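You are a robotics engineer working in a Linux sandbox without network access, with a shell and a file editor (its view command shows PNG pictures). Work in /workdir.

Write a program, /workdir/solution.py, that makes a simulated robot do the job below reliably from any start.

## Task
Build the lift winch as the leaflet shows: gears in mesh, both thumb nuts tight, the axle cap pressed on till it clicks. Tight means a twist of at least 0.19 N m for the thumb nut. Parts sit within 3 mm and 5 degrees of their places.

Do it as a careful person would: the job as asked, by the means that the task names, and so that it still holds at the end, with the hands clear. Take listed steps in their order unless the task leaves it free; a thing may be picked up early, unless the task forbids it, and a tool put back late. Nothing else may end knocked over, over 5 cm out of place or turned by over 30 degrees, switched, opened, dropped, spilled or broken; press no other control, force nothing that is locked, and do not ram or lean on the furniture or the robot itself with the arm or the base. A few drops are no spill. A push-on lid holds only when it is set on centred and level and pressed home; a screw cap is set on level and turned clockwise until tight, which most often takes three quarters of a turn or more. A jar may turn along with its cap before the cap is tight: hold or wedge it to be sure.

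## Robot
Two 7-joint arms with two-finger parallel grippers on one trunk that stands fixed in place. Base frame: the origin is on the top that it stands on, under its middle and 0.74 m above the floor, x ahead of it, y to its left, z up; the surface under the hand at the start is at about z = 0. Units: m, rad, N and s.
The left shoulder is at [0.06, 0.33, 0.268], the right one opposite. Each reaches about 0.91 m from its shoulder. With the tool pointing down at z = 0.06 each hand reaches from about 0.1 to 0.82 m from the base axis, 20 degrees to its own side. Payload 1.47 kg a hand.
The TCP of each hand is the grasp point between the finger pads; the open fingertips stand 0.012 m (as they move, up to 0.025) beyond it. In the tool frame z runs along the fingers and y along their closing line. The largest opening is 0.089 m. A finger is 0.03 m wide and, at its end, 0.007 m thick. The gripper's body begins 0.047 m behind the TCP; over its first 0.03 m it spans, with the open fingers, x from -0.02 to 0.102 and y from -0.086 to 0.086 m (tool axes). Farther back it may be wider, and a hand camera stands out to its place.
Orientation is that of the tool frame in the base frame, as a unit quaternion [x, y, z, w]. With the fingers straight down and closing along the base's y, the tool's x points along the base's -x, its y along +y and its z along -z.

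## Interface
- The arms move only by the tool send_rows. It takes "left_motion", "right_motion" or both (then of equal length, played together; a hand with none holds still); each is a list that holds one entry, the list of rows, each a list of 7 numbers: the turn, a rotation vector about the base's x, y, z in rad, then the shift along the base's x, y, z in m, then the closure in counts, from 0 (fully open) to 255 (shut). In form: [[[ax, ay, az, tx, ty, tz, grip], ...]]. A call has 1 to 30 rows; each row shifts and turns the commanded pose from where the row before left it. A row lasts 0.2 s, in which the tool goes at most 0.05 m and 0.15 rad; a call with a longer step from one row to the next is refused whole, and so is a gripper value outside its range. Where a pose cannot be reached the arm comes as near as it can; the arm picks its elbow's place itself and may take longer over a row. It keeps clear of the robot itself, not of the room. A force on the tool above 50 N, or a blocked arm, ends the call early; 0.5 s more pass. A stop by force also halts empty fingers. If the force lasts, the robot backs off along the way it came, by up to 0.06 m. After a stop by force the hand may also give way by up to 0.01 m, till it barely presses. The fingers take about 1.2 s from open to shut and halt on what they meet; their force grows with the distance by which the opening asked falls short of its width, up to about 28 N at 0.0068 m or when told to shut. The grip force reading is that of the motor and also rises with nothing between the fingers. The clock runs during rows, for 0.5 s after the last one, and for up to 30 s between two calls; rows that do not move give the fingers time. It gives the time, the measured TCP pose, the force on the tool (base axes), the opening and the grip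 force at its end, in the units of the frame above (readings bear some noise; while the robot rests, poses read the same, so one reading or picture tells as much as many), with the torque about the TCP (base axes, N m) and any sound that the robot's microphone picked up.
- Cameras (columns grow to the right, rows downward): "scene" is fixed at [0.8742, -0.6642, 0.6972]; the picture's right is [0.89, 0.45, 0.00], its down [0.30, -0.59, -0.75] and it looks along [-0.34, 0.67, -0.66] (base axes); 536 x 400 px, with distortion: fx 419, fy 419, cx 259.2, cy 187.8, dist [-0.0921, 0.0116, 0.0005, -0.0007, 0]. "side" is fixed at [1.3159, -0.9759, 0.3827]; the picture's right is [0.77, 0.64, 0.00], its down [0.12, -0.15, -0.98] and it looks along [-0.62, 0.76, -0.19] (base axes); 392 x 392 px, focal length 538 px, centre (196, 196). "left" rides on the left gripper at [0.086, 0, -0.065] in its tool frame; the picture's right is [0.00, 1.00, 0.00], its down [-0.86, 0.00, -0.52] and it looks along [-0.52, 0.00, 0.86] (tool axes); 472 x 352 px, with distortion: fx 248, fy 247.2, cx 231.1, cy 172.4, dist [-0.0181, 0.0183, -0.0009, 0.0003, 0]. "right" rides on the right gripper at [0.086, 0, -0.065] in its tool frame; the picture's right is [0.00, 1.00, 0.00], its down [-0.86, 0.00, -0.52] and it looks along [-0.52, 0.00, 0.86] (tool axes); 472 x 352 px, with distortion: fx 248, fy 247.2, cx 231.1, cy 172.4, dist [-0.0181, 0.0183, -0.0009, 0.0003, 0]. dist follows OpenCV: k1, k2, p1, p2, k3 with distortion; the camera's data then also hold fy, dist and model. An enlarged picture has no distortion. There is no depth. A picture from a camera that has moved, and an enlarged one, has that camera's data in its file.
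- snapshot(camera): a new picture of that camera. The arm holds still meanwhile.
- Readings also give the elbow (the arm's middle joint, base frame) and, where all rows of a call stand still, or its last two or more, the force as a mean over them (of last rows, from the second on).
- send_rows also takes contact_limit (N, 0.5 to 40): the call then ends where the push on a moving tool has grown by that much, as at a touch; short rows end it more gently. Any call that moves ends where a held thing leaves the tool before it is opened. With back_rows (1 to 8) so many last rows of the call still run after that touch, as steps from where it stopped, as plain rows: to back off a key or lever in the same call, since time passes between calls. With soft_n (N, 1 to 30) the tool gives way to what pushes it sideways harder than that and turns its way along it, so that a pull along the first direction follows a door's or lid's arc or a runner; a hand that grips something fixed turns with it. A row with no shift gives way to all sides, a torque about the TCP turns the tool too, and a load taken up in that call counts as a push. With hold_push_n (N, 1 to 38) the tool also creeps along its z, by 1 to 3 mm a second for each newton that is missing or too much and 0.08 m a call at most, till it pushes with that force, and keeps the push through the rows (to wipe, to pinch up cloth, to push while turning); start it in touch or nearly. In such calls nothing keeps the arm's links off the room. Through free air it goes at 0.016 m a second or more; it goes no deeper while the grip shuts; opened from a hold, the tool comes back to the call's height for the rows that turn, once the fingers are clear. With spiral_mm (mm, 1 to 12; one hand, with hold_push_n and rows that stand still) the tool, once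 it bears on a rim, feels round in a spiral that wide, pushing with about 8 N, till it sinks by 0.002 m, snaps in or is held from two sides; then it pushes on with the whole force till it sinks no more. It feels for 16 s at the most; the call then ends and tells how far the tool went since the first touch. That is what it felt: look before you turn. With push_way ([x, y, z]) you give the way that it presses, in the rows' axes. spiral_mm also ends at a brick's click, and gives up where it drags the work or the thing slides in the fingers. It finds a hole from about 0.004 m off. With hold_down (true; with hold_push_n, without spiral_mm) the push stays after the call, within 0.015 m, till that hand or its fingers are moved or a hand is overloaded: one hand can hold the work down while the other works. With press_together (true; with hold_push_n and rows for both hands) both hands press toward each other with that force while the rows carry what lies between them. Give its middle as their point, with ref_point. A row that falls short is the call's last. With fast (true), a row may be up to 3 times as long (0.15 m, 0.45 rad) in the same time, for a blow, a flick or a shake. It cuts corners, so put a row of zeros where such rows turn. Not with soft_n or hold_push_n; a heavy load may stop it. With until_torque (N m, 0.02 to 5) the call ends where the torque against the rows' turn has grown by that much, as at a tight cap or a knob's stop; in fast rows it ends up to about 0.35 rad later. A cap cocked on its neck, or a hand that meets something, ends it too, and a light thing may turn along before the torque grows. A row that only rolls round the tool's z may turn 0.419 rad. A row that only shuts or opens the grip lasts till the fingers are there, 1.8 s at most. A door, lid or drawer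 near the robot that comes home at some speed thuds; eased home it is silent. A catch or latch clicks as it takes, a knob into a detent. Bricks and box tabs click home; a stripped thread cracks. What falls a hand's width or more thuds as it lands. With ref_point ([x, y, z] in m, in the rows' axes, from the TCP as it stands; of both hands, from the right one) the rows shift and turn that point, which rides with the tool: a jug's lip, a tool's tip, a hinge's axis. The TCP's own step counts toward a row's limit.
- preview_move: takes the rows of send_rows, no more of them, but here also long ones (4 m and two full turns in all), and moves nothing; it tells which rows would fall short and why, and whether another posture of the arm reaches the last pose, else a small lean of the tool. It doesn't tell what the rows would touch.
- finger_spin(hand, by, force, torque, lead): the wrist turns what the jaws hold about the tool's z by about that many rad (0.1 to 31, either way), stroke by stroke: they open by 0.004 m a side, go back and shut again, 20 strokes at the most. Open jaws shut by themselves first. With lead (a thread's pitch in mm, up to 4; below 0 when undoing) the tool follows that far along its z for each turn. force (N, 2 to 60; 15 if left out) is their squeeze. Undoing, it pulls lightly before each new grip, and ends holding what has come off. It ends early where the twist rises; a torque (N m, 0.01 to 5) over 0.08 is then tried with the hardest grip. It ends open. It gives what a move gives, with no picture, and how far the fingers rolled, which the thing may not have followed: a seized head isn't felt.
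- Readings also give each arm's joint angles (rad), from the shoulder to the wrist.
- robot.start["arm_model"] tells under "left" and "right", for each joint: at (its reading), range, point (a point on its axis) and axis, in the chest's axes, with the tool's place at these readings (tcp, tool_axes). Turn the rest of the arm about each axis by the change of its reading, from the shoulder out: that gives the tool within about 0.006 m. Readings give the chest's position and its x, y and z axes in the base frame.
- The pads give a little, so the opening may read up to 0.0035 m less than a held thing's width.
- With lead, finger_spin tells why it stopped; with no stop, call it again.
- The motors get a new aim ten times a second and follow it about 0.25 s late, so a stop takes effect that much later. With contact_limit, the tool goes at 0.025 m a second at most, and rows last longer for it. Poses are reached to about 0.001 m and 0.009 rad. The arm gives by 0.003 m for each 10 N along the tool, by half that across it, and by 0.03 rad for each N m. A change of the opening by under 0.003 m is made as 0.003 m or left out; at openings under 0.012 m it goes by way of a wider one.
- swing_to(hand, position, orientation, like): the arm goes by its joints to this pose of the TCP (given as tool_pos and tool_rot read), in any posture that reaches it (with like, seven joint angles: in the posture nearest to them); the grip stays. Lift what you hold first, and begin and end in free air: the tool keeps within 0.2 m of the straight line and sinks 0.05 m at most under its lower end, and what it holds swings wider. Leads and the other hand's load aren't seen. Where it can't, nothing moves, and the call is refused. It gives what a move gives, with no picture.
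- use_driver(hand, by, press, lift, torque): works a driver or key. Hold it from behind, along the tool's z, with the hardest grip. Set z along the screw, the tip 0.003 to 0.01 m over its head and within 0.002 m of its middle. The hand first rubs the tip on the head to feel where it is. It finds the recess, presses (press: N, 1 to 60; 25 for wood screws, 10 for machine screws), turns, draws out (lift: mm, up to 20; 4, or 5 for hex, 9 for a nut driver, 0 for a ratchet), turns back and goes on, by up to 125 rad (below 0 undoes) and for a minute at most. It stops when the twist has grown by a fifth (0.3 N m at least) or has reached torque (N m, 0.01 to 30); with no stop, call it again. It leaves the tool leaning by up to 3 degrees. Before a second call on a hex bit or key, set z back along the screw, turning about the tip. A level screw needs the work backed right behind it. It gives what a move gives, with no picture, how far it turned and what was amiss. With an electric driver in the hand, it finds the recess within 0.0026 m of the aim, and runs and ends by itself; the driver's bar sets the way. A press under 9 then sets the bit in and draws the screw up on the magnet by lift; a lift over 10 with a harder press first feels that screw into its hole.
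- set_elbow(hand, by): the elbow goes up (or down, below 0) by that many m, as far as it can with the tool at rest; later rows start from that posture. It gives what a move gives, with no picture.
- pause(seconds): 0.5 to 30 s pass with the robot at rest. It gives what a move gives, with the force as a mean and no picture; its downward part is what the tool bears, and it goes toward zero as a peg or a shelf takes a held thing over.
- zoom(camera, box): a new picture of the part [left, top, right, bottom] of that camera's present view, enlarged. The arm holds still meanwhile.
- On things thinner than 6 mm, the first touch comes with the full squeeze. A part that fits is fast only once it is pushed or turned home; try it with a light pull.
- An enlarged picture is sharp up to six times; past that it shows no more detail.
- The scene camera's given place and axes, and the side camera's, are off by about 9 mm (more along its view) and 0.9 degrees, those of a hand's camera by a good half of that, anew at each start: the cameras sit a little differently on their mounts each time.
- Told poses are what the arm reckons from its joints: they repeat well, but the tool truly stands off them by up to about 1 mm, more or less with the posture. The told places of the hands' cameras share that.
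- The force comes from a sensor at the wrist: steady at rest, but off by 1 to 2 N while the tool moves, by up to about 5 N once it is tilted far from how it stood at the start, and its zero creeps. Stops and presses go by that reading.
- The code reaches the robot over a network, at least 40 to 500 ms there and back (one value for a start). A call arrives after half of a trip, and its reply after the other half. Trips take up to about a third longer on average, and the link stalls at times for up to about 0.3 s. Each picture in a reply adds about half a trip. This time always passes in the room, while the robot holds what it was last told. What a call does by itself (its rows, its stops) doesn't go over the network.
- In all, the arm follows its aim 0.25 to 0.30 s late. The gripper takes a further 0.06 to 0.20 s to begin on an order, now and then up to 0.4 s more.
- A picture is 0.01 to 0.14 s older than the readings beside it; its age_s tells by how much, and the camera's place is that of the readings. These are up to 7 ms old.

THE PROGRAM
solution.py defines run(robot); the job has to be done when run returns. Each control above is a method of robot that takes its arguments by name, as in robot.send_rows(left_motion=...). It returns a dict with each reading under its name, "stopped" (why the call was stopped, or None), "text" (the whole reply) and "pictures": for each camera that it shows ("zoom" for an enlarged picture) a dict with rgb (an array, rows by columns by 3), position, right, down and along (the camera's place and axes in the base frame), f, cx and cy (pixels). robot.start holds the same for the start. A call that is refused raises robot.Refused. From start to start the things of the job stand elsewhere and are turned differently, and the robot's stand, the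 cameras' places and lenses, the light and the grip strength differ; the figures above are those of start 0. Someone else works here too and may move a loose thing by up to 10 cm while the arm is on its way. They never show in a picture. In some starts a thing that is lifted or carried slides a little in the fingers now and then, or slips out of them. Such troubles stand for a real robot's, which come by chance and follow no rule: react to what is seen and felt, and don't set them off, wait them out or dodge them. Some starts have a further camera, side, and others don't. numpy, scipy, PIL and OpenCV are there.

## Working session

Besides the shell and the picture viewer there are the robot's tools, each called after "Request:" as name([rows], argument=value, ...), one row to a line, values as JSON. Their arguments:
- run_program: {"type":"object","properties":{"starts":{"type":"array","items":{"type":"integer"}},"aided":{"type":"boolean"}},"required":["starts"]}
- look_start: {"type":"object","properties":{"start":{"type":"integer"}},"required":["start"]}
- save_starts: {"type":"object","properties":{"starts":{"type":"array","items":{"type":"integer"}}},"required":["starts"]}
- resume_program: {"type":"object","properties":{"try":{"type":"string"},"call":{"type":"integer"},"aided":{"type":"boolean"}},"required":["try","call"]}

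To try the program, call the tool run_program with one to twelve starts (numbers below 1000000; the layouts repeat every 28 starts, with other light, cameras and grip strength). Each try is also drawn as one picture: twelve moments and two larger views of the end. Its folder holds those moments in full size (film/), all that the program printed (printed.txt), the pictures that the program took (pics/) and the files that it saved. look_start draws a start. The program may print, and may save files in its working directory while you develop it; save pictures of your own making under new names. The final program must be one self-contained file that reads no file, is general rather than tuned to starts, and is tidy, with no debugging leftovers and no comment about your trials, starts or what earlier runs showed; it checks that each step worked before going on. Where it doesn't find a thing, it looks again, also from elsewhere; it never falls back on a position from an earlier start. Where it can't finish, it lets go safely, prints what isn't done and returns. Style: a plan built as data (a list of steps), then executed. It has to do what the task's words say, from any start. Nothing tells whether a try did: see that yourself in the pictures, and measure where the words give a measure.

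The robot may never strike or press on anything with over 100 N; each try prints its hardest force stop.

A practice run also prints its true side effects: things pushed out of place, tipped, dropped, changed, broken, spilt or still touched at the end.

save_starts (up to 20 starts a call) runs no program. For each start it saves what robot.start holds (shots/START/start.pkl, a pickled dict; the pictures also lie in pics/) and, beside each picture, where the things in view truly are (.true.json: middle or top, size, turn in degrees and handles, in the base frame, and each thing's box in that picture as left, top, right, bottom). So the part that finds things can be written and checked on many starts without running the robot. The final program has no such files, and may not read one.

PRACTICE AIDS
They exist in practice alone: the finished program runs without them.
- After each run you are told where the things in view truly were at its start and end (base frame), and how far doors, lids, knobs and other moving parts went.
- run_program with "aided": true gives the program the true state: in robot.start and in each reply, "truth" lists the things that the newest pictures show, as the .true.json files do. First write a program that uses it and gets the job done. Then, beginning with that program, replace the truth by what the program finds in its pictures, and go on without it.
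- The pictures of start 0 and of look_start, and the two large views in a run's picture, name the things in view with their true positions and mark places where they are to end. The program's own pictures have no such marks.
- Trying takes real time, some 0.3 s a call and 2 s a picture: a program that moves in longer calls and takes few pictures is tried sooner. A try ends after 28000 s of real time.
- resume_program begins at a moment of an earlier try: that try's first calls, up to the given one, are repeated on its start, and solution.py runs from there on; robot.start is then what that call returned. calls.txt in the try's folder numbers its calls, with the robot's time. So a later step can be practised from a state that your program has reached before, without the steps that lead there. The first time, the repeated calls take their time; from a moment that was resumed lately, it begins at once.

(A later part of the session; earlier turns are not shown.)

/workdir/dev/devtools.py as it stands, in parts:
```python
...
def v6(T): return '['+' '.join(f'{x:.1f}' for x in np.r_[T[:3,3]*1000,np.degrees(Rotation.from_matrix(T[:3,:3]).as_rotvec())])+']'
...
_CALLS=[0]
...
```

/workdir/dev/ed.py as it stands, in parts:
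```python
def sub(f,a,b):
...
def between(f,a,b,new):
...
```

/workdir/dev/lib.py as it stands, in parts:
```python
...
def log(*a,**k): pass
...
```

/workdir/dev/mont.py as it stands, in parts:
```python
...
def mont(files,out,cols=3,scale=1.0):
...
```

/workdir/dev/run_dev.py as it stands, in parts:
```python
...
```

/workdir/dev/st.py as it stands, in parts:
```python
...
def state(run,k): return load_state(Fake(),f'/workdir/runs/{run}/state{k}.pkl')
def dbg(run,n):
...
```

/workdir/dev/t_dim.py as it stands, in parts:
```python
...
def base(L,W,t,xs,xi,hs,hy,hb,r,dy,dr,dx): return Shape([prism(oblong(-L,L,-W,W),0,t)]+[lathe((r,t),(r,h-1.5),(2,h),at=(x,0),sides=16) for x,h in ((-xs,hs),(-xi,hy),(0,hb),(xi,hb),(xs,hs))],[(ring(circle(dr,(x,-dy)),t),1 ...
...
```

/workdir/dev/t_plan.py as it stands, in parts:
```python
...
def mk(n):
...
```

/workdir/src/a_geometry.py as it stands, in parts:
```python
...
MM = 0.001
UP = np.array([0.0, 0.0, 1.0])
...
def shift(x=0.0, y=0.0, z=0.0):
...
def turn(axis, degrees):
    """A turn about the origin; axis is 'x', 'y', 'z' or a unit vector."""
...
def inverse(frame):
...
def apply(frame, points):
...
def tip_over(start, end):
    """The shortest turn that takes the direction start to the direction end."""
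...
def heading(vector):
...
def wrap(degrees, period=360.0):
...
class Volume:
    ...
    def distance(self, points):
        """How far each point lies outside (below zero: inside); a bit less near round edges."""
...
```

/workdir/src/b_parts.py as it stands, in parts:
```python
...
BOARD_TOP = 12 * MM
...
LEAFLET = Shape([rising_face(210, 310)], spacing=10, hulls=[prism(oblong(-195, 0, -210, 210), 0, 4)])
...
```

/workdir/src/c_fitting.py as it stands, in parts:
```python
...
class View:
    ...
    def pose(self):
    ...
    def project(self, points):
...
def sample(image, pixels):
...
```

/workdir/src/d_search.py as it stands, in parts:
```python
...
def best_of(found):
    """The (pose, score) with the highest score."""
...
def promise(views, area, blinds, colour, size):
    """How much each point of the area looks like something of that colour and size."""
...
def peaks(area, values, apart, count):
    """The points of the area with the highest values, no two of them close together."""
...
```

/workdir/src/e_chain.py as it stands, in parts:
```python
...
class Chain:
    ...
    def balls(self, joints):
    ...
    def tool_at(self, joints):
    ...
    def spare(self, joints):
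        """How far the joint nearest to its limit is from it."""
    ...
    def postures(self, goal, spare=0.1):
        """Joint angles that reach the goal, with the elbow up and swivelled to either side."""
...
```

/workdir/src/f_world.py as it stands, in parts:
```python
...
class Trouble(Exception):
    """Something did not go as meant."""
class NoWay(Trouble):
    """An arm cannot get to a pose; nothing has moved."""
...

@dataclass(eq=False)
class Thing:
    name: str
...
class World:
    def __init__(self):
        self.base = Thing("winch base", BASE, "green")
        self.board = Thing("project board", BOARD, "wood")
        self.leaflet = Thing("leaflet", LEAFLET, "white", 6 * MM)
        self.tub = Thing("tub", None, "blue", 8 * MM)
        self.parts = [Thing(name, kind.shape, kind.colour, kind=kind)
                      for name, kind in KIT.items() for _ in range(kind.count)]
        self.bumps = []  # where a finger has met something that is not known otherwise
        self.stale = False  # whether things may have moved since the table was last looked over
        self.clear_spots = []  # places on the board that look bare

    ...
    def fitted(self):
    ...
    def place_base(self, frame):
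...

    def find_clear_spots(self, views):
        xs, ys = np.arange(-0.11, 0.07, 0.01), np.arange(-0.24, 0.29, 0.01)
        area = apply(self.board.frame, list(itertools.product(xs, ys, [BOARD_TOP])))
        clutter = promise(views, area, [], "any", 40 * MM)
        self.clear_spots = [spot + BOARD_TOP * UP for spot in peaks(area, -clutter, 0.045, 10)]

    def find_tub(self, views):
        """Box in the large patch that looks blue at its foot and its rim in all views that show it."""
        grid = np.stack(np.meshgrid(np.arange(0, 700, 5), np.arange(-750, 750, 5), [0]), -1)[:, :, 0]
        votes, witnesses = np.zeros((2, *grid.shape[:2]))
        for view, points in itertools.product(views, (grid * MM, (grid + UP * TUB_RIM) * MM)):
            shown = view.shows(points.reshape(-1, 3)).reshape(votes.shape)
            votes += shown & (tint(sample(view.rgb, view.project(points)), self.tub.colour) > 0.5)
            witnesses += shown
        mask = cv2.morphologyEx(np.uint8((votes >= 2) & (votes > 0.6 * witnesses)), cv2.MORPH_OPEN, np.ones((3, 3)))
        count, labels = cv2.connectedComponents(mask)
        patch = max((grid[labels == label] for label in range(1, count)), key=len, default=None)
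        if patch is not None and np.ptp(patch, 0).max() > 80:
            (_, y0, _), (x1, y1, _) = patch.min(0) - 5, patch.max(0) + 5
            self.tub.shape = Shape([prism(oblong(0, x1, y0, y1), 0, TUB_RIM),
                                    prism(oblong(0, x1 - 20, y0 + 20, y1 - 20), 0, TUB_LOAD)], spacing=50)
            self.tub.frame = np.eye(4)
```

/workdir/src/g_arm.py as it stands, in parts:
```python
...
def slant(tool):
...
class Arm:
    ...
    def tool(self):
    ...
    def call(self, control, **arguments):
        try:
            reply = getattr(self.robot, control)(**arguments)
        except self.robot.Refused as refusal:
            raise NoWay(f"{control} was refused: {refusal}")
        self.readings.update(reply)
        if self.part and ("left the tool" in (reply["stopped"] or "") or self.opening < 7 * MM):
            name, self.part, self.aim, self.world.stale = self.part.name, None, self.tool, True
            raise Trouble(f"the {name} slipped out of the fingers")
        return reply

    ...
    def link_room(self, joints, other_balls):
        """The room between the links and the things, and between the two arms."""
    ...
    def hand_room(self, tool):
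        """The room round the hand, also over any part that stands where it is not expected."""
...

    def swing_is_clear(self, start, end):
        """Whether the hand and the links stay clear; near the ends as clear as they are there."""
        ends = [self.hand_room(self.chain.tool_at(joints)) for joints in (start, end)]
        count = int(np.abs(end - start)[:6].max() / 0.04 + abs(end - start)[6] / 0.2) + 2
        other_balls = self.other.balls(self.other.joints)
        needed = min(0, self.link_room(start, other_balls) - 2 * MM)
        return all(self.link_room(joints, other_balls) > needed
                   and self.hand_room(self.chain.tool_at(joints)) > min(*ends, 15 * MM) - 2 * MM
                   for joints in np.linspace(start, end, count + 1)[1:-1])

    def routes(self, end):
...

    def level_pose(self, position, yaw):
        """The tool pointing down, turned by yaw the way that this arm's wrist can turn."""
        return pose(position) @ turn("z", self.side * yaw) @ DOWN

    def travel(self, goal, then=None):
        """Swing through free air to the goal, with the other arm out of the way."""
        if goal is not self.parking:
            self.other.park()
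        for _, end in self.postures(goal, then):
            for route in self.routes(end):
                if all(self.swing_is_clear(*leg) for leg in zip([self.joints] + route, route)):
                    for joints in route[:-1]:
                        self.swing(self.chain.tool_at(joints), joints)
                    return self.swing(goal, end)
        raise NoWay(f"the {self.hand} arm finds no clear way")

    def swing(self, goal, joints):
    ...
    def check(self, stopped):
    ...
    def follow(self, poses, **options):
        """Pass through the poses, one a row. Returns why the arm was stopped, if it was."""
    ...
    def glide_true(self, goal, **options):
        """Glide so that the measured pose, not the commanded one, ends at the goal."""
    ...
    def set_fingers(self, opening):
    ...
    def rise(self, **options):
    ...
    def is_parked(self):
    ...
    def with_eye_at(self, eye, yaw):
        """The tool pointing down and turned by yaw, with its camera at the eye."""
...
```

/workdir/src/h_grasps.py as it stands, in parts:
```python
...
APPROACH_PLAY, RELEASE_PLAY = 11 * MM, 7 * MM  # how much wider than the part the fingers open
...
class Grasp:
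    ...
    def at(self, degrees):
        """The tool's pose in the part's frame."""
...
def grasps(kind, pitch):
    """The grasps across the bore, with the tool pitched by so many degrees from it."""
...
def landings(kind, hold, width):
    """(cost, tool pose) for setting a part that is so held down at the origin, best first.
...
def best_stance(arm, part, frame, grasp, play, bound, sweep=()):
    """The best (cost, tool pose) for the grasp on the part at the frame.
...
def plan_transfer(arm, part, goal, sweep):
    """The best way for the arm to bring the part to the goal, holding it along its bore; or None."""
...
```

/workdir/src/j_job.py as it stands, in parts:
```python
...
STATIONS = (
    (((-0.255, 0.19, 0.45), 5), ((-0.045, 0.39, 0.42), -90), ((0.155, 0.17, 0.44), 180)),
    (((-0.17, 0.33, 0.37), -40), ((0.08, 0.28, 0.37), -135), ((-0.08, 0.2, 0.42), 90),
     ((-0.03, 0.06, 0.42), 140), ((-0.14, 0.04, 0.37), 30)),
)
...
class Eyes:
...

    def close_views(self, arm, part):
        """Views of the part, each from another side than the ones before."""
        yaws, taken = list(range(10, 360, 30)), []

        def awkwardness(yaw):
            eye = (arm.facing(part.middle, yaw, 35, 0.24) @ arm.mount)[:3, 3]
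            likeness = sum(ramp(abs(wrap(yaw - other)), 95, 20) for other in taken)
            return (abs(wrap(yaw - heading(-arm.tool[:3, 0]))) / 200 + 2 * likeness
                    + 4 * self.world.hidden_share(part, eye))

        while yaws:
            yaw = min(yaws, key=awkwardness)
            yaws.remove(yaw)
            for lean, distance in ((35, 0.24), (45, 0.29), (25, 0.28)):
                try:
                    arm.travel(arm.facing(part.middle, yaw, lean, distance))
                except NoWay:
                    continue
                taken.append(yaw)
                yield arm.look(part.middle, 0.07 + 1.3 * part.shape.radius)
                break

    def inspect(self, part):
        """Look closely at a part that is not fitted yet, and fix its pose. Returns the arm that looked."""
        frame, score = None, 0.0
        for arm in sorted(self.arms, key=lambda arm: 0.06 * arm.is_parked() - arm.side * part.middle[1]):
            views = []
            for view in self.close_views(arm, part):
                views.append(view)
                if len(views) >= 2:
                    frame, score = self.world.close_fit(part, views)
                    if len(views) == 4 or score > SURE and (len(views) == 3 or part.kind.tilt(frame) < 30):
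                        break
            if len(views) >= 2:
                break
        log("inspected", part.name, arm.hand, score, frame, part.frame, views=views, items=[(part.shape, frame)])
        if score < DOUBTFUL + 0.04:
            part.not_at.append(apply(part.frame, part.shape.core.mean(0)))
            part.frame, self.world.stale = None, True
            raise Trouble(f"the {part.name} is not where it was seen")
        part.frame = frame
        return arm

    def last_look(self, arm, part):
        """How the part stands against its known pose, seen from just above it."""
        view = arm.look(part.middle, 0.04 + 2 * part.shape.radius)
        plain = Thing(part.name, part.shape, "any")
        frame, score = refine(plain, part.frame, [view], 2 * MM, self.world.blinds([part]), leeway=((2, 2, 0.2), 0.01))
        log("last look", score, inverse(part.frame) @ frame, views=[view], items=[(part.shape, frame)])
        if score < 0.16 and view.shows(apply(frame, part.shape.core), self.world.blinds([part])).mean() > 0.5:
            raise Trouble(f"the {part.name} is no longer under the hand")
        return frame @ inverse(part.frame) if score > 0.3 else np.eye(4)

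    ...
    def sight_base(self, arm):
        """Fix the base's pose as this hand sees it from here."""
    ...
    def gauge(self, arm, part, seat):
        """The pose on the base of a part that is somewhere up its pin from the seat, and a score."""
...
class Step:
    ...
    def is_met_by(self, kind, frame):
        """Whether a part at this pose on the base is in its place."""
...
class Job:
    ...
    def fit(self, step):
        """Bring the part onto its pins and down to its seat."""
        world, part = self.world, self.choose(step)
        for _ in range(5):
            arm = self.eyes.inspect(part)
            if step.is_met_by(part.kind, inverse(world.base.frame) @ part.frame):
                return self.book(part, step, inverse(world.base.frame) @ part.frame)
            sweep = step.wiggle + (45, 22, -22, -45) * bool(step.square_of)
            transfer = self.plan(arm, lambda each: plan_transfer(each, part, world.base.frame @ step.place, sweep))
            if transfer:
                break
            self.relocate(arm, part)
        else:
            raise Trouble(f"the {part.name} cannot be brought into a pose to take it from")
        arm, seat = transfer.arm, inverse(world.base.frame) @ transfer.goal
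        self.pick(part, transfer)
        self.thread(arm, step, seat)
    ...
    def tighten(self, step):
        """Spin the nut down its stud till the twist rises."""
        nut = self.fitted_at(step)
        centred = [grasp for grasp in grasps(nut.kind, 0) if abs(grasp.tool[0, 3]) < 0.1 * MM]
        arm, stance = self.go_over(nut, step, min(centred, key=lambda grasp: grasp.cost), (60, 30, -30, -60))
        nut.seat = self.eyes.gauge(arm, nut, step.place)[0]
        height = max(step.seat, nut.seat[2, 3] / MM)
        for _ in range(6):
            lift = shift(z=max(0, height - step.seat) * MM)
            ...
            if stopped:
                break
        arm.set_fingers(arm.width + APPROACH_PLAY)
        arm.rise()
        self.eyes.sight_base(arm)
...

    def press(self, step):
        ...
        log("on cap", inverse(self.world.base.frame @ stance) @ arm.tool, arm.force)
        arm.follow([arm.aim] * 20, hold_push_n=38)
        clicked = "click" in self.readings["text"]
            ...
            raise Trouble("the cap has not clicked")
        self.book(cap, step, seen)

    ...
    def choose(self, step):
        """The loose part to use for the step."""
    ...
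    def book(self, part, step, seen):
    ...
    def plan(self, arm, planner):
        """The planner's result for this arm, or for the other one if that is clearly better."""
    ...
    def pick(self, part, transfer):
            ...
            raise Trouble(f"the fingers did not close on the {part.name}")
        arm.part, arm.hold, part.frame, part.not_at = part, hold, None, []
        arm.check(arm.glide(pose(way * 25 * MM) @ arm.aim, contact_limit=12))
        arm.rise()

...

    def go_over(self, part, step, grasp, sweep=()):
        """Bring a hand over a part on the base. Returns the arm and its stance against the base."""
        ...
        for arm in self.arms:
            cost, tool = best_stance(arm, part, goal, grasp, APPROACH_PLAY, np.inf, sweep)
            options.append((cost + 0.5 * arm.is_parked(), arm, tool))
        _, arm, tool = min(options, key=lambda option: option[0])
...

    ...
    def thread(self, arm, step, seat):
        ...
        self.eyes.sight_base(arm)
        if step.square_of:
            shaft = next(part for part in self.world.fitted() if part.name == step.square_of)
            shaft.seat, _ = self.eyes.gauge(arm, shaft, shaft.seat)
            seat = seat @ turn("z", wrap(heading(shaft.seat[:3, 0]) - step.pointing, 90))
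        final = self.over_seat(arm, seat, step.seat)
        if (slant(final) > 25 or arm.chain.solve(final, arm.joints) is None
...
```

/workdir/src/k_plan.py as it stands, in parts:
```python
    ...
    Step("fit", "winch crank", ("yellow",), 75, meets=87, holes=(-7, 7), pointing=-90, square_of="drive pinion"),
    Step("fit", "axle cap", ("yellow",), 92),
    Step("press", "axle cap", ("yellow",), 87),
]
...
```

```bash
cd /workdir/dev; cat > tmp.py <<'EOF'
from st import *
job=state('024_start8',17); w=job.world; a=job.arms[1]
print('right',a.other.joints,v6(a.other.tool))
print('park',[(round(c,2),np.round(j,2)) for c,j in a.postures(a.parking)])
for k in (16,15): print(k,state('024_start8',k).arms[1].joints)
ob=a.other.balls(a.other.joints)
(x,y,z),yaw=STATIONS[0][1]
g=a.with_eye_at(apply(w.board.frame,(x,y,z)),yaw)
end=a.postures(g)[0][1]
for r in a.routes(end): print(len(r),[a.swing_is_clear(*leg) for leg in zip([a.joints]+r,r)])
print([round(a.link_room(j,ob)*1e3) for j in np.linspace(a.joints,end,10)],[round(a.hand_room(a.chain.tool_at(j))*1e3) for j in np.linspace(a.joints,end,10)])
EOF
export OMP_NUM_THREADS=1 OPENBLAS_NUM_THREADS=1; python tmp.py; sed -n '586,590p;634,660p' ../runs/024_start8/calls.txt | grep -v zoom
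```

```text
right [ 0.64  0.27  0.07  1.91 -0.03  0.95  0.44] [463.9 14.7 154.8 178.2 25.7 0.4]
park [(np.float64(0.09), array([ 0.16, -0.35, -0.45,  2.15, -0.16,  1.31, -1.28])), (np.float64(0.18), array([ 0.77, -0.58, -0.9 ,  2.13, -0.45,  1.41, -1.01])), (np.float64(0.72), array([-1.51, -0.58,  0.9 ,  2.13,  0.45,  1.41, -1.82])), (np.float64(1.41), array([-0.37, -0.31,  0.  ,  2.15, -0.  ,  1.3 , -1.42]))]
16 [ 0.6   0.22  0.07  1.99 -0.02  0.93 -2.23]
15 [ 0.16 -0.35 -0.46  2.15 -0.16  1.32 -1.27]
1 [False]
2 [False, True]
2 [True, False]
3 [True, False, True]
2 [False, True]
2 [True, False]
3 [True, False, True]
2 [False, True]
2 [False, True]
2 [False, True]
2 [False, True]
[27, 14, 2, -4, -4, 3, 15, 29, 44, 59] [25, 25, 25, 25, 25, 25, 25, 25, 25, 25]
586 1099.3 s send_rows
587 1103.1 s swing_to
588 1106.0 s swing_to
634 1187.4 s swing_to
635 1188.9 s send_rows
636 1190.2 s send_rows
637 1192.6 s swing_to
644 1199.8 s swing_to
651 1204.0 s swing_to
658 1208.2 s swing_to
659 1214.1 s swing_to
```

```bash
cd /workdir; cat > /tmp/e.py <<'EOF'
import sys; sys.path.insert(0,'/workdir/dev')
from ed import *
sub('g_arm.py','''    def level_pose(self''','''    def detours(self, end):
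        random = np.random.default_rng(0)
        for _ in range(60):
            middle = (self.joints + end) / 2 + random.normal(0, 0.35, 7)
            if self.chain.spare(middle) > 0.1 and slant(self.chain.tool_at(middle)) < 60:
                yield [middle, end]

    def level_pose(self''')
between('g_arm.py','''        for _, end in self.postures(goal, then):
            for route''','''        raise NoWay(f"the {self.hand} arm finds no clear way")''','''        ends = [joints for _, joints in self.postures(goal, then)]
        for route in itertools.chain(*map(self.routes, ends), *map(self.detours, ends[:1])):
            if all(self.swing_is_clear(*leg) for leg in zip([self.joints] + route, route)):
                for joints in route[:-1]:
                    self.swing(self.chain.tool_at(joints), joints)
                return self.swing(goal, route[-1])
''')
EOF
cat dev/ed.py; python /tmp/e.py; grep -n -A14 "def travel" src/g_arm.py
cd dev; cat > tmp.py <<'EOF'
from st import *
job=state('024_start8',17); w=job.world; a=job.arms[1]
for (x,y,z),yaw in STATIONS[0]:
    t0=time.time(); end=a.postures(a.with_eye_at(apply(w.board.frame,(x,y,z)),yaw))[0][1]
    print(sum(all(a.swing_is_clear(*leg) for leg in zip([a.joints]+r,r)) for r in a.detours(end)),time.time()-t0)
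V=dbg('024_start8',4)['views']
xs,ys=np.arange(-.15,.15,.002),np.arange(-.33,.33,.002)
area=apply(w.board.frame,list(itertools.product(xs,ys,[BOARD_TOP+.003])))
ims=[]
for size in (40,12,6):
    c=promise(V,area,[],'any',size*MM).reshape(len(xs),len(ys)); print(size,np.percentile(c,[5,25,50,75,95]))
    ims.append(cv2.resize(np.uint8(np.clip(c/np.percentile(c,97),0,1)*255),None,fx=2,fy=2))
top=np.median([sample(v.rgb,v.project(area.reshape(len(xs),len(ys),3))) for v in V],0).astype(np.uint8)
mont([np.dstack([i]*3) for i in ims]+[cv2.resize(top,None,fx=2,fy=2)],'/workdir/pics/m.png',2)
EOF
export OMP_NUM_THREADS=1 OPENBLAS_NUM_THREADS=1; python tmp.py
```

```text
def sub(f,a,b):
    f='/workdir/src/'+f; s=open(f).read(); assert s.count(a)==1,(f,a,s.count(a)); open(f,'w').write(s.replace(a,b))
def between(f,a,b,new):
    f='/workdir/src/'+f; s=open(f).read(); i=s.index(a); j=s.index(b,i) if b else len(s); open(f,'w').write(s[:i]+new+s[j:])
136:    def travel(self, goal, then=None):
137-        """Swing through free air to the goal, with the other arm out of the way."""
138-        if goal is not self.parking:
139-            self.other.park()
140-        ends = [joints for _, joints in self.postures(goal, then)]
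141-        for route in itertools.chain(*map(self.routes, ends), *map(self.detours, ends[:1])):
142-            if all(self.swing_is_clear(*leg) for leg in zip([self.joints] + route, route)):
143-                for joints in route[:-1]:
144-                    self.swing(self.chain.tool_at(joints), joints)
145-                return self.swing(goal, route[-1])
146-        raise NoWay(f"the {self.hand} arm finds no clear way")
147-
148-    def swing(self, goal, joints):
149-        stopped = self.call("swing_to", hand=self.hand, position=goal[:3, 3].tolist(), like=joints.tolist(),
150-                            orientation=Rotation.from_matrix(goal[:3, :3]).as_quat().tolist())["stopped"]
0 0.35642457008361816
0 0.4551656246185303
0 0.41527509689331055
40 [0.12 0.15 0.18 0.25 0.37]
12 [0.08 0.1  0.12 0.18 0.37]
6 [0.07 0.09 0.11 0.14 0.32]
```

View /workdir/pics/m.png

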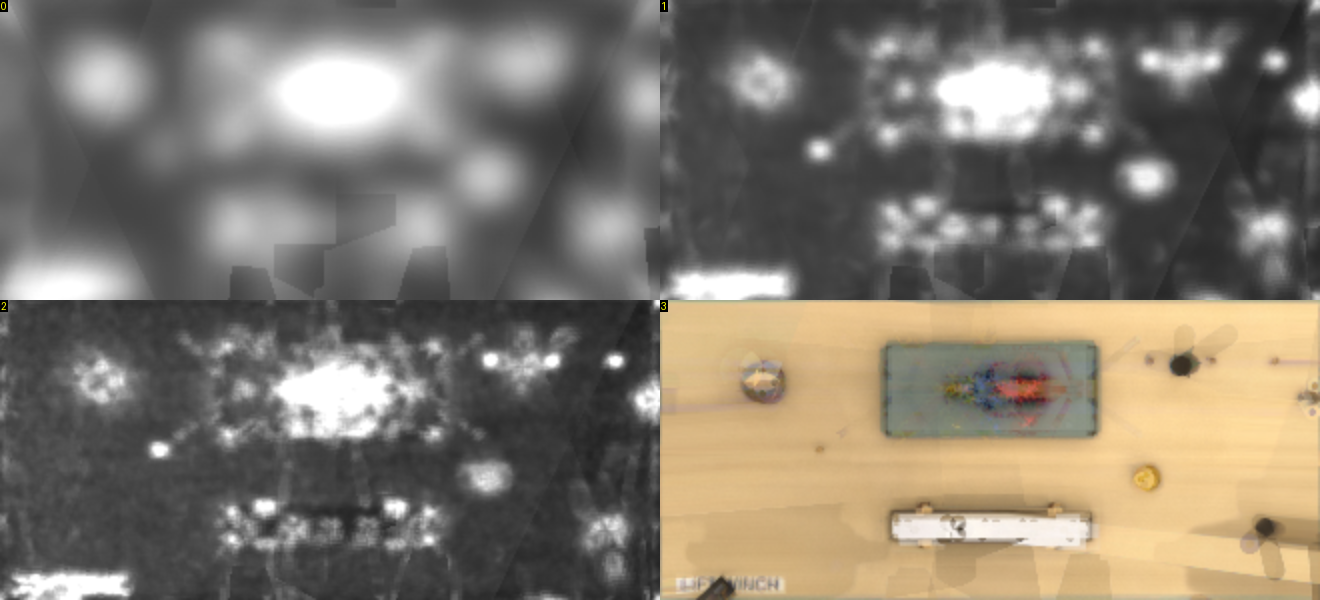

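```bash
cd /workdir/dev; cat > tmp.py <<'EOF'
from st import *
job=state('024_start8',17); w=job.world; a=job.arms[1]
ob=a.other.balls(a.other.joints)
for j2 in (-.8,-.5,-.2,.1,.4):
    row=[]
    for j1 in np.arange(-1.6,.7,.2):
        j=a.joints.copy(); j[0]=j1; j[1]=j2; c,r=a.balls(j); n=len(a.chain.radii)
        g=LEAFLET.bulk.distance(apply(inverse(w.leaflet.frame),c[:n]))-r[:n]
        row.append(f'{g.min()*1e3:4.0f}/{g.argmin()}')
    print(j2,*row)
print(np.round(a.chain.limits,2).tolist())
EOF
export OMP_NUM_THREADS=1 OPENBLAS_NUM_THREADS=1; python tmp.py
```

```text
-0.8   27/1   18/1   17/0    6/0    1/0    5/0   16/0   30/0   47/0   63/0   80/0   96/0
-0.5   44/1   32/0   17/0    6/0    1/0    5/0   16/0   30/0   47/0   63/0   80/0   96/0
-0.2   49/0   32/0   17/0    6/0    1/0    5/0   16/0   30/0   47/0   63/0   80/0   96/0
0.1   49/0   32/0   17/0    6/0    1/0    5/0   16/0   30/0   47/0   63/0   68/14   28/14
0.4   49/0   32/0   17/0    6/0    1/0    5/0   16/0   30/0   47/0   62/1   22/14  -45/14
[[-3.05, 3.05], [-2.02, 2.06], [-3.05, 3.05], [-0.05, 3.16], [-3.05, 3.05], [-1.66, 3.11], [-3.05, 3.05]]
```

```bash
cd /workdir; cat > /tmp/e.py <<'EOF'
import sys; sys.path.insert(0,'/workdir/dev')
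from ed import *
between('g_arm.py','    def detours(self','    def level_pose(self','')
between('g_arm.py','''        ends = [joints for _, joints in self.postures(goal, then)]''','''        raise NoWay(f"the {self.hand} arm finds no clear way")''','''        for slack, (_, end) in itertools.product((0, 8 * MM), self.postures(goal, then)):
            for route in self.routes(end):
                if all(self.swing_is_clear(*leg, slack) for leg in zip([self.joints] + route, route)):
                    for joints in route[:-1]:
                        self.swing(self.chain.tool_at(joints), joints)
                    return self.swing(goal, end)
''')
sub('g_arm.py','def swing_is_clear(self, start, end):','def swing_is_clear(self, start, end, slack):')
sub('g_arm.py','needed = min(0, self.link_room','needed = min(-slack, self.link_room')
between('f_world.py','    def find_clear_spots','    def find_tub','''    def find_clear_spots(self, views):
        xs, ys = np.arange(-0.15, 0.11, 4 * MM), np.arange(-0.28, 0.33, 4 * MM)
        area = apply(self.board.frame, list(itertools.product(xs, ys, [BOARD_TOP + 3 * MM])))
        clutter = promise(views, area, [], "any", 10 * MM).reshape(len(xs), -1)
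        disc = cv2.getStructuringElement(cv2.MORPH_ELLIPSE, (19, 19))
        clutter = cv2.dilate(clutter, disc, borderValue=1) + cv2.GaussianBlur(clutter, (0, 0), 10)
        self.clear_spots = [spot + BOARD_TOP * UP for spot in peaks(area, -clutter.ravel(), 0.045, 10)]

''')
sub('j_job.py','''        for arm in sorted(self.arms, key=lambda arm: 0.06 * arm.is_parked() - arm.side * part.middle[1]):
            views = []''','''        for arm in self.nearest_first(part):
            views = []''')
sub('j_job.py','''    def close_views(self''','''    def nearest_first(self, part):
        return sorted(self.arms, key=lambda arm: 0.06 * arm.is_parked() - arm.side * part.middle[1])

    def close_views(self''')
sub('j_job.py','''    def last_look(self''','''    def read_turn(self, part):
        """Fix how a fitted part is turned on its pin."""
        views = itertools.chain(*(self.close_views(arm, part) for arm in self.nearest_first(part)))
        views, blinds = list(itertools.islice(views, 2)), self.world.blinds([part])
        frame, score = best_of(fit(part.shape, part.frame @ turn("z", roll), views, (2, 1, 0.6), blinds,
                                   (2, (0.01, 0.01, 10))) for roll in range(0, part.kind.period, 10))
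        log("turn read", score, inverse(self.world.base.frame) @ frame, views=views, items=[(part.shape, frame, blinds)])
        part.seat = part.seat @ turn("z", heading((inverse(part.frame) @ frame)[:3, 0]))
        self.world.place_base(self.world.base.frame)

    def last_look(self''')
sub('j_job.py','''        world, part = self.world, self.choose(step)
        for _ in range(5):''','''        world, part, place = self.world, self.choose(step), step.place
        for shaft in (shaft for shaft in world.fitted() if shaft.name == step.square_of):
            self.eyes.read_turn(shaft)
            place = place @ turn("z", wrap(heading(shaft.seat[:3, 0]) - step.pointing, 90))
        for _ in range(5):''')
sub('j_job.py','''            sweep = step.wiggle + (45, 22, -22, -45) * bool(step.square_of)
            transfer = self.plan(arm, lambda each: plan_transfer(each, part, world.base.frame @ step.place, sweep))''','''            sweep = (*step.wiggle, *heading((inverse(place) @ step.place)[:3, 0]) * np.array([0.5, 1]))
            transfer = self.plan(arm, lambda each: plan_transfer(each, part, world.base.frame @ place, sweep))''')
between('j_job.py','''        if step.square_of:
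            shaft = next''','''        final = self.over_seat''','')
between('j_job.py','''        arm, stance = self.go_over(nut''','''        arm.set_fingers(arm.width + APPROACH_PLAY)
        arm.rise()''','''        arm, stance = self.go_over(nut, step, min(centred, key=lambda grasp: grasp.cost))
        nut.seat = self.eyes.gauge(arm, nut, step.place)[0]
        to_go = nut.seat[2, 3] - step.seat * MM
        for _ in range(6):
            goal = self.world.base.frame @ shift(z=max(0, to_go)) @ stance
            upright = tip_over(arm.tool[:3, 2], goal[:3, 2]) @ arm.tool
            arm.check(arm.glide_true(pose(goal[:3, 3], upright[:3, :3]), contact_limit=5))
            reply = arm.call("finger_spin", hand=arm.hand, by=31, force=20, torque=NUT_TORQUE, lead=NUT_PITCH / MM)
            arm.aim, stopped = arm.tool, reply["stopped"]
            to_go -= reply.get("fingers rolled", 0) / (2 * np.pi) * NUT_PITCH
            log("spun", stopped, to_go, reply.get("fingers rolled"), arm.force, arm.joints, inverse(self.world.base.frame @ stance) @ arm.tool, reply["text"][-200:])
            if stopped:
                break
''')
sub('j_job.py','''    def go_over(self, part, step, grasp, sweep=()):''','''    def go_over(self, part, step, grasp):''')
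sub('j_job.py','''APPROACH_PLAY, np.inf, sweep)''','''APPROACH_PLAY, np.inf)''')
sub('j_job.py','''@dataclass
class Step:''','''NUT_PITCH, NUT_TORQUE = 1 * MM, 0.28  # the job asks for 0.19 N m at the least


@dataclass
class Step:''')
EOF
python /tmp/e.py; cd dev; cat > tmp.py <<'EOF'
from st import *
job=state('024_start8',17); w=job.world
V=dbg('024_start8',4)['views']; w.find_clear_spots(V); print(np.round(np.array(w.clear_spots)[:,:2]*1e3).tolist())
EOF
export OMP_NUM_THREADS=1 OPENBLAS_NUM_THREADS=1; python tmp.py; cd ..
cat > /tmp/hack.py <<'EOF'
_ls=load_state
def load_state(robot,name):
    job=_ls(robot,name); a=job.arms[1]; _CALLS[0]=435; a.call('pause',seconds=0.5); a.aim=a.tool; a.counts=153; a.rise(); return job
EOF
python dev/build.py run_dev.py "RESUME=('024_start8',14)" "Job.ATTEMPTS=3" "$(cat /tmp/hack.py)"
```

```text
[[507.0, 171.0], [595.0, 135.0], [588.0, -269.0], [531.0, 211.0], [551.0, 159.0], [572.0, -313.0], [576.0, -225.0], [528.0, -301.0], [412.0, -241.0], [495.0, 87.0]]
```

Request:
resume_program(try="024_start8", call=435)

```text
start 8: the program ran to its end; ended at 1151 s after 153 calls; force stops 0; side effects: none; picture: runs/026_start8/film.png
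truly, at the start (base frame, m): winch base middle [0.465, -0.07, 0.061], turned 90.0 degrees; double gear middle [0.403, -0.243, 0.023], turned 11.0 degrees; drive pinion middle [0.378, -0.068, 0.049], turned -45.0 degrees; brass collar middle [0.271, -0.367, 0.006], turned 111.0 degrees; drum gear middle [0.588, -0.263, 0.021], turned 68.0 degrees; string drum middle [0.539, -0.337, 0.026], turned 23.0 degrees; white spacer middle [0.473, 0.245, 0.026], turned -130.0 degrees; black pillar middle [0.44, 0.121, 0.038], turned -97.0 degrees; black pillar middle [0.602, 0.205, 0.038], turned -129.0 degrees; top plate middle [0.6, -0.07, 0.025], turned 90.0 degrees; winch crank middle [0.674, -0.347, 0.029], turned 135.0 degrees; thumb nut middle [0.552, 0.086, 0.018], turned 131.0 degrees; thumb nut middle [0.516, 0.314, 0.006], turned 112.0 degrees; axle cap middle [0.693, 0.153, 0.007], turned 79.0 degrees; winch leaflet middle [0.198, 0.016, 0.133], turned 81.0 degrees; winch project board middle [0.525, -0.07, 0.011], turned 90.0 degrees
truly, at the end (base frame, m): winch base middle [0.465, -0.07, 0.061], turned 90.0 degrees; double gear middle [0.466, -0.07, 0.037], turned 11.0 degrees; drive pinion middle [0.465, -0.107, 0.063], turned -87.0 degrees; drum gear middle [0.465, -0.034, 0.047], turned 58.0 degrees; string drum middle [0.465, -0.033, 0.062], turned 151.0 degrees; white spacer middle [0.466, -0.07, 0.062], turned 117.0 degrees; black pillar middle [0.465, -0.155, 0.051], turned -40.0 degrees; black pillar middle [0.465, 0.014, 0.051], turned -55.0 degrees; top plate middle [0.466, -0.07, 0.081], turned 90.0 degrees; winch crank middle [0.477, -0.106, 0.104], turned 3.0 degrees; thumb nut middle [0.465, -0.155, 0.09], turned 108.0 degrees; thumb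 nut middle [0.465, 0.015, 0.09], turned 109.0 degrees; axle cap middle [0.465, -0.107, 0.107], turned -79.0 degrees; orange t-shirt middle [0.18, -0.544, 0.039], its own corners (two of the hem, then the upper outer ends) [[0.185, -0.463, 0.006], [0.203, -0.539, 0.005], [0.082, -0.56, 0.005], [0.253, -0.483, 0.007]], the middle of its top edge [0.128, -0.636, 0.006], 17% lying open; wash tub middle [0.17, -0.535, 0.043], turned 90.0 degrees; shirt tray middle [0.41, 0.29, -0.103], turned 90.0 degrees
press: axle cap (yellow): the cap has not clicked
press: axle cap (yellow): the cap has not clicked
press: axle cap (yellow): the cap has not clicked
Not done from 19 press: axle cap (yellow)
real 1203 MB 114
```

```bash
cd /workdir; dev/lg 026_start8 420 | grep -v -E "candidates|kept|fixture|search|last look|gripped|plan "; 
```

```text
626s c437 ===== 14 tighten: thumb nut (front stud)
632s c440 base 0.5608 [-0.1 0.1 0 0 0 -0.1] #1
632s c441 gauged thumb nut 0.7087 [-85.3 0 79.2 0 0 0.5] #2
697s c443 spun None 0.003563 16.58 [ 0.2  0.  -0.2] [ 0.43  0.77  0.64  1.4  -0.48  1.14 -2.61] [0.7 -1.2 -5.0 -0.6 0.2 49.7] 2, 0.147, 1.312, -1.552] | right_elbow: [0.0399, -0.274, 0.56] | chest position: [-0.0002, 0.0001, 0.2681] | chest axes: [[1.0, 0.0, 0], [0.0, 1.0, 0], [0.0, 0.0, 1.0]] | fingers rolled: 16.581 | strokes: 6
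758s c445 spun None 0.001035 15.88 [ 0.2 -0.3 -0.2] [ 0.35  0.81  0.75  1.42 -0.57  1.14 -2.75] [1.1 -0.5 -1.1 0 -0.1 60.6] , 0.147, 1.312, -1.55] | right_elbow: [0.0401, -0.275, 0.5601] | chest position: [-0.0002, 0.0001, 0.2681] | chest axes: [[1.0, 0.0, 0], [0.0, 1.0, 0], [0.0, 0.0, 1.0]] | fingers rolled: 15.882 | strokes: 6
795s c447 spun the twist at the wrist rose to the torque asked for 0.0001435 5.603 [ 0.  -0.3 -0.2] [ 0.52  0.73  0.49  1.42 -0.36  1.09 -1.35] [0.5 -0.3 -0.3 -0.3 -0.2 -26.0]  | chest position: [-0.0002, 0.0001, 0.2681] | chest axes: [[1.0, 0.0, 0], [0.0, 1.0, 0], [0.0, 0.0, 1.0]] | fingers rolled: 5.603 | strokes: 4 | stopped: the twist at the wrist rose to the torque asked for
797s c450 base 0.6626 [-0.6 0.7 0.8 0 0 -0.1] #3
797s c451 gauged thumb nut 0.713 [-85.0 0 73.4 0 0 2.8] #4
797s c451 ===== 15 fit: thumb nut (back stud)
804s c455 inspected thumb nut left 0.7692 [516.1 314.3 0 0 0 -5.9] [516.0 314.4 0.1 1.3 1.6 1.2] #5
824s c467 in hand 0.7403 [-0.3 -0.4 0.3 0 -0.3 -0.2] 0.7483 [-0.7 -0.4 0.8 0 -0.8 0] #7
824s c468 base 0.6575 [-0.3 0 -0.6 0 0 0.1] #8
828s c471 touch [-0.1 0 0 0 0 0] [-0.1 -0.5 6.3 0 -0.1 -0.1] 85.94 [-0.7  0.5 -0.3]
831s c474 touch [-0.4 0.4 0 0 0 0] [-0.3 0.4 0 0 0.5 -0.1] 79.64 [ 0.9 -0.4 -1.1]
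832s c475 lowered 0 6 [85.3 0.4 79.6 0.4 0.4 -75.1] [ 0.2  0.  -0.1]
832s c475 reached True [85.3 0.4 79.6 0.4 0.4 -75.1]
834s c478 base 0.6892 [0 0.3 -0.2 0 0 0.1] #9
834s c479 gauged thumb nut 0.6978 [85.5 -0.3 79.8 0 0 -74.3] #10
834s c479 ===== 16 tighten: thumb nut (back stud)
838s c482 base 0.6713 [0.2 -0.2 0.2 0 0 0] #11
838s c483 gauged thumb nut 0.7085 [85.1 0 79.0 0 0 -1.5] #12
908s c485 spun None 0.002767 20.25 [ 0.   0.  -0.6] [-0.2   0.44  0.92  2.02 -0.44  0.89 -3.06] [0.1 -0.1 -2.7 0.2 -0.7 -99.1] , 0.145, 1.312, -1.55] | right_elbow: [0.0401, -0.275, 0.5601] | chest position: [-0.0002, 0.0001, 0.2681] | chest axes: [[1.0, 0.0, 0], [0.0, 1.0, 0], [0.0, 0.0, 1.0]] | fingers rolled: 20.246 | strokes: 7
971s c487 spun None 0.0002674 15.71 [ 0.1  0.3 -0.4] [-0.12  0.41  0.84  2.02 -0.41  0.87 -3.07] [-0.2 0.9 0.1 -0.6 0.3 -99.3] , 0.145, 1.312, -1.55] | right_elbow: [0.0401, -0.275, 0.5601] | chest position: [-0.0002, 0.0001, 0.2681] | chest axes: [[1.0, 0.0, 0], [0.0, 1.0, 0], [0.0, 0.0, 1.0]] | fingers rolled: 15.708 | strokes: 6
998s c489 spun the twist at the wrist rose to the torque asked for -6.872e-05 2.112 [ 0.   0.3 -0.4] [ 0.1   0.34  0.6   2.02 -0.25  0.85 -1.58] [-0.1 0.3 -0.4 -0.3 -0.1 168.7]  | chest position: [-0.0002, 0.0001, 0.2681] | chest axes: [[1.0, 0.0, 0], [0.0, 1.0, 0], [0.0, 0.0, 1.0]] | fingers rolled: 2.112 | strokes: 3 | stopped: the twist at the wrist rose to the torque asked for
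1000s c492 base 0.5164 [0.7 -0.2 0.1 0 0 -0.4] #13
1000s c493 gauged thumb nut 0.6823 [85.0 0.2 73.0 0 0 -1.2] #14
1000s c493 ===== 17 fit: winch crank (yellow)
1011s c498 turn read 0.4496 [-37.1 0.4 13.7 0 0 34.4] #15
1018s c504 inspected winch crank right 0.471 [681.6 -354.6 11.2 0 0 134.5] [682.2 -355.1 10.2 0.4 0.3 134.6] #16
1043s c516 in hand 0.5101 [0.6 0.3 0.8 0 -1.5 -0.2] 0.5819 [0.4 0.1 1.7 0 -3.1 0.2] #18
1043s c517 base 0.6409 [-1.0 0.8 0.1 0 0 0.5] #19
1047s c520 touch [0 0 0 0 0 0] [-0.3 -0.3 2.2 0.1 0.3 0] 77.18 [ 0.2 -0.3 -0.6]
1048s c521 lowered 0 6 [-36.4 -0.6 75.3 0.2 0.2 -55.6] [ 0.3 -0.5  0.1]
1050s c522 reached True [-36.0 -0.5 75.5 0.4 0.2 -89.9]
1052s c525 base 0.6909 [0.1 0.2 0 0 0 -0.1] #20
1052s c526 gauged winch crank 0.2914 [-36.3 -0.3 75.8 0 0 -89.7] #21
1052s c526 ===== 18 fit: axle cap (yellow)
1064s c532 inspected axle cap left 0.6477 [693.2 153.6 -0.5 0 0 5.4] [693.4 153.7 -0.2 0.2 -1.7 -0.8] #22
1086s c545 in hand 0.5529 [0 0.5 -0.1 0 -0.5 0] 0.5656 [1.5 0.6 -1.3 0 -1.6 0.1] #24
1086s c546 base 0.5858 [0.7 -1.1 -0.1 0 0 0] #25
1090s c549 touch [-0.1 0 0 0 0 0] [0.2 0 -0.2 0.1 -0.1 0] 91.79 [-1.3  0.9 -0.1]
1091s c550 lowered 0 6 [-36.7 0.2 90.1 0.1 0.1 120.1] [-1.1  1.3  0.3]
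1091s c550 reached True [-36.7 0.2 90.1 0.1 0.1 120.1]
1093s c553 base 0.5598 [0.1 -0.2 0 0 0 0] #26
1093s c554 gauged axle cap 0.4717 [-36.8 0.1 89.8 0 0 119.8] #27
1093s c554 ===== 19 press: axle cap (yellow)
1101s c558 base 0.6989 [-0.4 0.3 0.8 0 0 -0.1] #28
1105s c560 on cap [0.6 0.7 -2.1 0.1 -0.2 0.1] [-0.2  0.6  0.5]
1110s c561 pressed [0.7 2.0 -0.3 -0.2 0 0.1] [-13.3  14.7  39.1] t_joint angles: [-0.86, -0.349, 0.419, 2.152, 0.145, 1.311, -1.546] | right_elbow: [0.0399, -0.2739, 0.56] | left joints allow a turn about the tool's z of: [4.712, -2.443] | chest position: [-0.0003, 0.0001, 0.2681] | chest axes: [[1.0, 0.0, 0.0006], [0.0, 1.0, -0.0002], [-0.0006, 0.0002, 1.0]] | heard: snap
1113s c564 base 0.7172 [-0.2 0 -0.4 0 0 0] #29
1113s c565 gauged axle cap 0.6287 [-36.4 -0.1 88.1 0 0 -0.9] #30
1113s c565 TROUBLE the cap has not clicked
1121s c569 base 0.5237 [-0.2 -0.2 0.1 0 0 0] #31
1124s c571 on cap [-0.5 -0.1 -1.2 -0.2 0.3 0] [-0.1  0.8  0.9]
1129s c572 pressed [-0.9 -1.4 -0.8 0.1 0.1 0.1] [-13.7  15.8  37.1] ce: 0 | right_joint angles: [-0.86, -0.349, 0.419, 2.152, 0.145, 1.311, -1.546] | right_elbow: [0.0399, -0.2739, 0.56] | left joints allow a turn about the tool's z of: [1.571, -5.585] | chest position: [-0.0003, 0.0001, 0.2681] | chest axes: [[1.0, 0.0, 0.0006], [0.0, 1.0, -0.0002], [-0.0006, 0.0002, 1.0]]
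1132s c575 base 0.5164 [-0.2 -0.4 0.1 0 0 0] #32
1132s c576 gauged axle cap 0.5272 [-36.3 0.1 88.4 0 0 0] #33
1132s c576 TROUBLE the cap has not clicked
1135s c579 base 0.5225 [0 0 0 0 0 0.1] #34
1139s c581 on cap [0.1 0 -1.4 0 0.2 -0.2] [0.  0.9 0.7]
1144s c582 pressed [-0.2 -1.0 -0.9 0.3 0 -0.1] [-14.4  16.5  38.5] ce: 0.2 | right_joint angles: [-0.86, -0.349, 0.419, 2.152, 0.145, 1.311, -1.546] | right_elbow: [0.0399, -0.2739, 0.56] | left joints allow a turn about the tool's z of: [1.571, -5.585] | chest position: [-0.0003, 0.0001, 0.2681] | chest axes: [[1.0, 0.0, 0.0006], [0.0, 1.0, -0.0002], [-0.0006, 0.0002, 1.0]]
1147s c585 base 0.5302 [-0.2 -0.2 0 0 0 -0.1] #35
1147s c586 gauged axle cap 0.5338 [-36.4 0.1 88.4 0 0 -0.2] #36
1147s c586 TROUBLE the cap has not clicked
```

```bash
cd /workdir; cat > /tmp/e.py <<'EOF'
import sys; sys.path.insert(0,'/workdir/dev')
from ed import *
sub('g_arm.py','''        self.readings.update(reply)
''','''        self.readings.update(reply)
        if reply.get("heard"): log("HEARD", reply["heard"], control)
        self.world.cap_clicked |= any(sound in str(reply.get("heard")) for sound in ("snap", "click"))
''')
sub('f_world.py','''        self.clear_spots = []  #''','''        self.cap_clicked = False  # whether a click was heard since a part was last picked up
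        self.clear_spots = []  #''')
sub('j_job.py','''        arm.part, arm.hold, part.frame, part.not_at = part, hold, None, []
''','''        arm.part, arm.hold, part.frame, part.not_at = part, hold, None, []
        self.world.cap_clicked = False
''')
between('j_job.py','''        arm.follow([arm.aim] * 20, hold_push_n=38)''','''        self.book(cap, step, seen)''','''        for force in (15, 28, 38, 38):
            sideways = (arm.force - arm.idle_force) * (1, 1, 0) * 0.2 * MM
            arm.follow([pose(sideways * share) @ arm.aim for share in np.linspace(0, 1, 15)], hold_push_n=force)
            log("pressed", force, inverse(self.world.base.frame @ stance) @ arm.tool, arm.force)
            if self.world.cap_clicked:
                break
        arm.rise()
        arm.set_fingers(50 * MM)
        self.eyes.sight_base(arm)
        seen, _ = self.eyes.gauge(arm, cap, step.place)
        if not (self.world.cap_clicked and step.is_met_by(cap.kind, seen)):
            raise Trouble("the cap has not clicked home")
''')
sub('k_plan.py','("yellow",), 92),','("yellow",), 90),')
sub('k_plan.py','("yellow",), 87),','("yellow",), 88),')
sub('j_job.py','by=31, force=20','by=12.5, force=20')
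sub('j_job.py','''        for _ in range(6):
            goal =''','''        for _ in range(8):
            goal =''')
sub('j_job.py','''options.append((cost + 0.5 * arm.is_parked(), arm, tool))''','''options.append((cost + 0.5 * arm.is_parked() + 1.5 * (arm.hand == "left"), arm, tool))''')
EOF
python /tmp/e.py; cd dev; cat > tmp.py <<'EOF'
from t_plan import *
job=mk(1); w=job.world
for p in w.parts: p.frame=None
arm=job.arms[1]
def rest(kind,R,at):
    f=R@pose(-kind.shape.middle); return pose(at)@shift(z=-apply(f,kind.shape.bulk.corners)[:,2].min())@f
p=[p for p in w.parts if p.name=='brass collar'][0]; k=p.kind
p.frame=rest(k,turn('z',40)@turn('x',90),(.5,.15,.012))
print({pitch:len(grasps(k,pitch)) for pitch in range(-135,136,15)})
for g in grasps(k,90)[:40:3]:
    L=landings(k,inverse(g.at(0)),g.width)[0]
    print(v6(g.tool),round(g.cost,1),round(L[0],1),round(slant(L[1])),best_stance(arm,p,p.frame,g,APPROACH_PLAY,np.inf)[0])
EOF
export OMP_NUM_THREADS=1 OPENBLAS_NUM_THREADS=1; python tmp.py
```

```text
{-135: 39, -120: 42, -105: 44, -90: 48, -75: 44, -60: 44, -45: 44, -30: 39, -15: 33, 0: 42, 15: 33, 30: 39, 45: 44, 60: 44, 75: 44, 90: 48, 105: 44, 120: 42, 135: 39}
[21.5 0.0 -9.0 -0.0 -90.0 -0.0] 2.1 10.0 45 0.10000000000000164
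[21.5 0.0 -3.0 -0.0 -90.0 -0.0] 0.6 9.6 65 0.10000000000000164
[21.5 0.0 3.0 -0.0 -90.0 -0.0] 0.5 7.8 65 0.10000000000000164
[21.5 0.0 9.0 -0.0 -90.0 -0.0] 0.5 5.9 65 0.10000000000000164
[21.5 0.0 15.0 -0.0 -90.0 -0.0] 0.6 4.1 65 0.10000000000000164
[21.5 0.0 21.0 -0.0 -90.0 -0.0] 2.1 4.0 65 0.10000000000000164
[18.0 0.0 -5.0 -0.0 -90.0 -0.0] 1.6 10.3 40 inf
[18.0 0.0 1.0 -0.0 -90.0 -0.0] 0.9 8.9 65 inf
[18.0 0.0 7.0 -0.0 -90.0 -0.0] 0.9 7.0 65 inf
[18.0 0.0 13.0 -0.0 -90.0 -0.0] 0.9 5.2 65 inf
[18.0 0.0 19.0 -0.0 -90.0 -0.0] 2.1 4.0 65 inf
[14.5 0.0 -7.0 -0.0 -90.0 -0.0] 2.5 10.8 40 inf
[14.5 0.0 -1.0 -0.0 -90.0 -0.0] 1.4 9.9 65 inf
[14.5 0.0 5.0 -0.0 -90.0 -0.0] 1.4 8.1 65 inf
```

```bash
cd /workdir/dev; export OMP_NUM_THREADS=1 OPENBLAS_NUM_THREADS=1; python t_hand.py "brass collar" "thumb nut" "axle cap" "white spacer" "black pillar"
```

```text
[('top plate', array([ 0.6 , -0.07,  0.03]))]
[np.float64(3.1), np.float64(3.4)]
brass collar: lie c4.6 w16 s0/65 tilt25 fall0 2s; edge c16.0 w12 s0/0 tilt90 fall-0 1s; 
thumb nut: lie c4.1 w25 s0/65 tilt25 fall0 2s; flip NONE; edge c15.2 w11 s0/0 tilt90 fall0 1s; 
axle cap: lie c5.8 w16 s0/65 tilt25 fall0 2s; flip c19.3 w16 s60/10 tilt110 fall0 2s; edge c16.0 w14 s0/0 tilt90 fall-0 1s; 
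white spacer: lie c10.2 w14 s0/65 tilt25 fall-0 2s; edge c16.5 w28 s0/0 tilt90 fall0 1s; 
black pillar: lie c4.3 w18 s30/60 tilt0 fall0 3s; edge c15.8 w51 s0/0 tilt90 fall-0 1s; 
```

```bash
cd /workdir; dev/lg 024_start8 220 | grep -E "^(922|588|827)s"; python dev/mont.py m 4 0.7 runs/024_start8/dbg/051_*jpg runs/024_start8/dbg/053_0* runs/024_start8/dbg/063_0* runs/024_start8/dbg/035_*jpg runs/024_start8/dbg/037_0* runs/024_start8/dbg/047_0*
```

```text
588s c409 candidates [(1, np.float32(0.76)), (179, np.float32(0.44)), (1, np.float32(0.75)), (0, np.float32(0.76))]
588s c409 inspected thumb nut left 0.7604 [552.4 86.5 12.0 0 0 -4.1] [552.1 86.3 11.3 -0.6 0.6 -2.9] #35
588s c409 plan thumb nut left 0.8943 0.0246 [0 0 28.0 0 180.0 0] [552.4 86.5 40.0 17.1 -179.2 0] [464.6 -155.1 91.2 0 0 0.1]
827s c496 candidates [(1, np.float32(0.72)), (179, np.float32(0.43)), (1, np.float32(0.72)), (1, np.float32(0.7))]
827s c496 inspected thumb nut left 0.72 [516.5 314.2 0.5 0 0 -7.7] [516.0 314.5 -0.6 1.3 0.7 -0.2] #48
827s c496 plan thumb nut left 0.7624 0.0246 [0 0 28.0 0 180.0 0] [516.5 314.2 28.5 -79.9 -161.3 0] [464.6 14.9 90.9 0 0 -120.0]
922s c555 candidates [(0, np.float32(0.57)), (180, np.float32(0.62)), (1, np.float32(0.56)), (180, np.float32(0.62))]
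922s c555 inspected thumb nut left 0.5674 [469.3 72.9 10.1 0 0 -1.8] [469.2 72.5 9.6 -2.1 -0.4 -0.3] #51
922s c555 plan thumb nut left 1.325 0.0246 [0 0 30.5 0 180.0 0] [469.3 72.9 40.6 -111.8 -141.1 0] [465.5 15.0 90.9 0 0 90.0]
```

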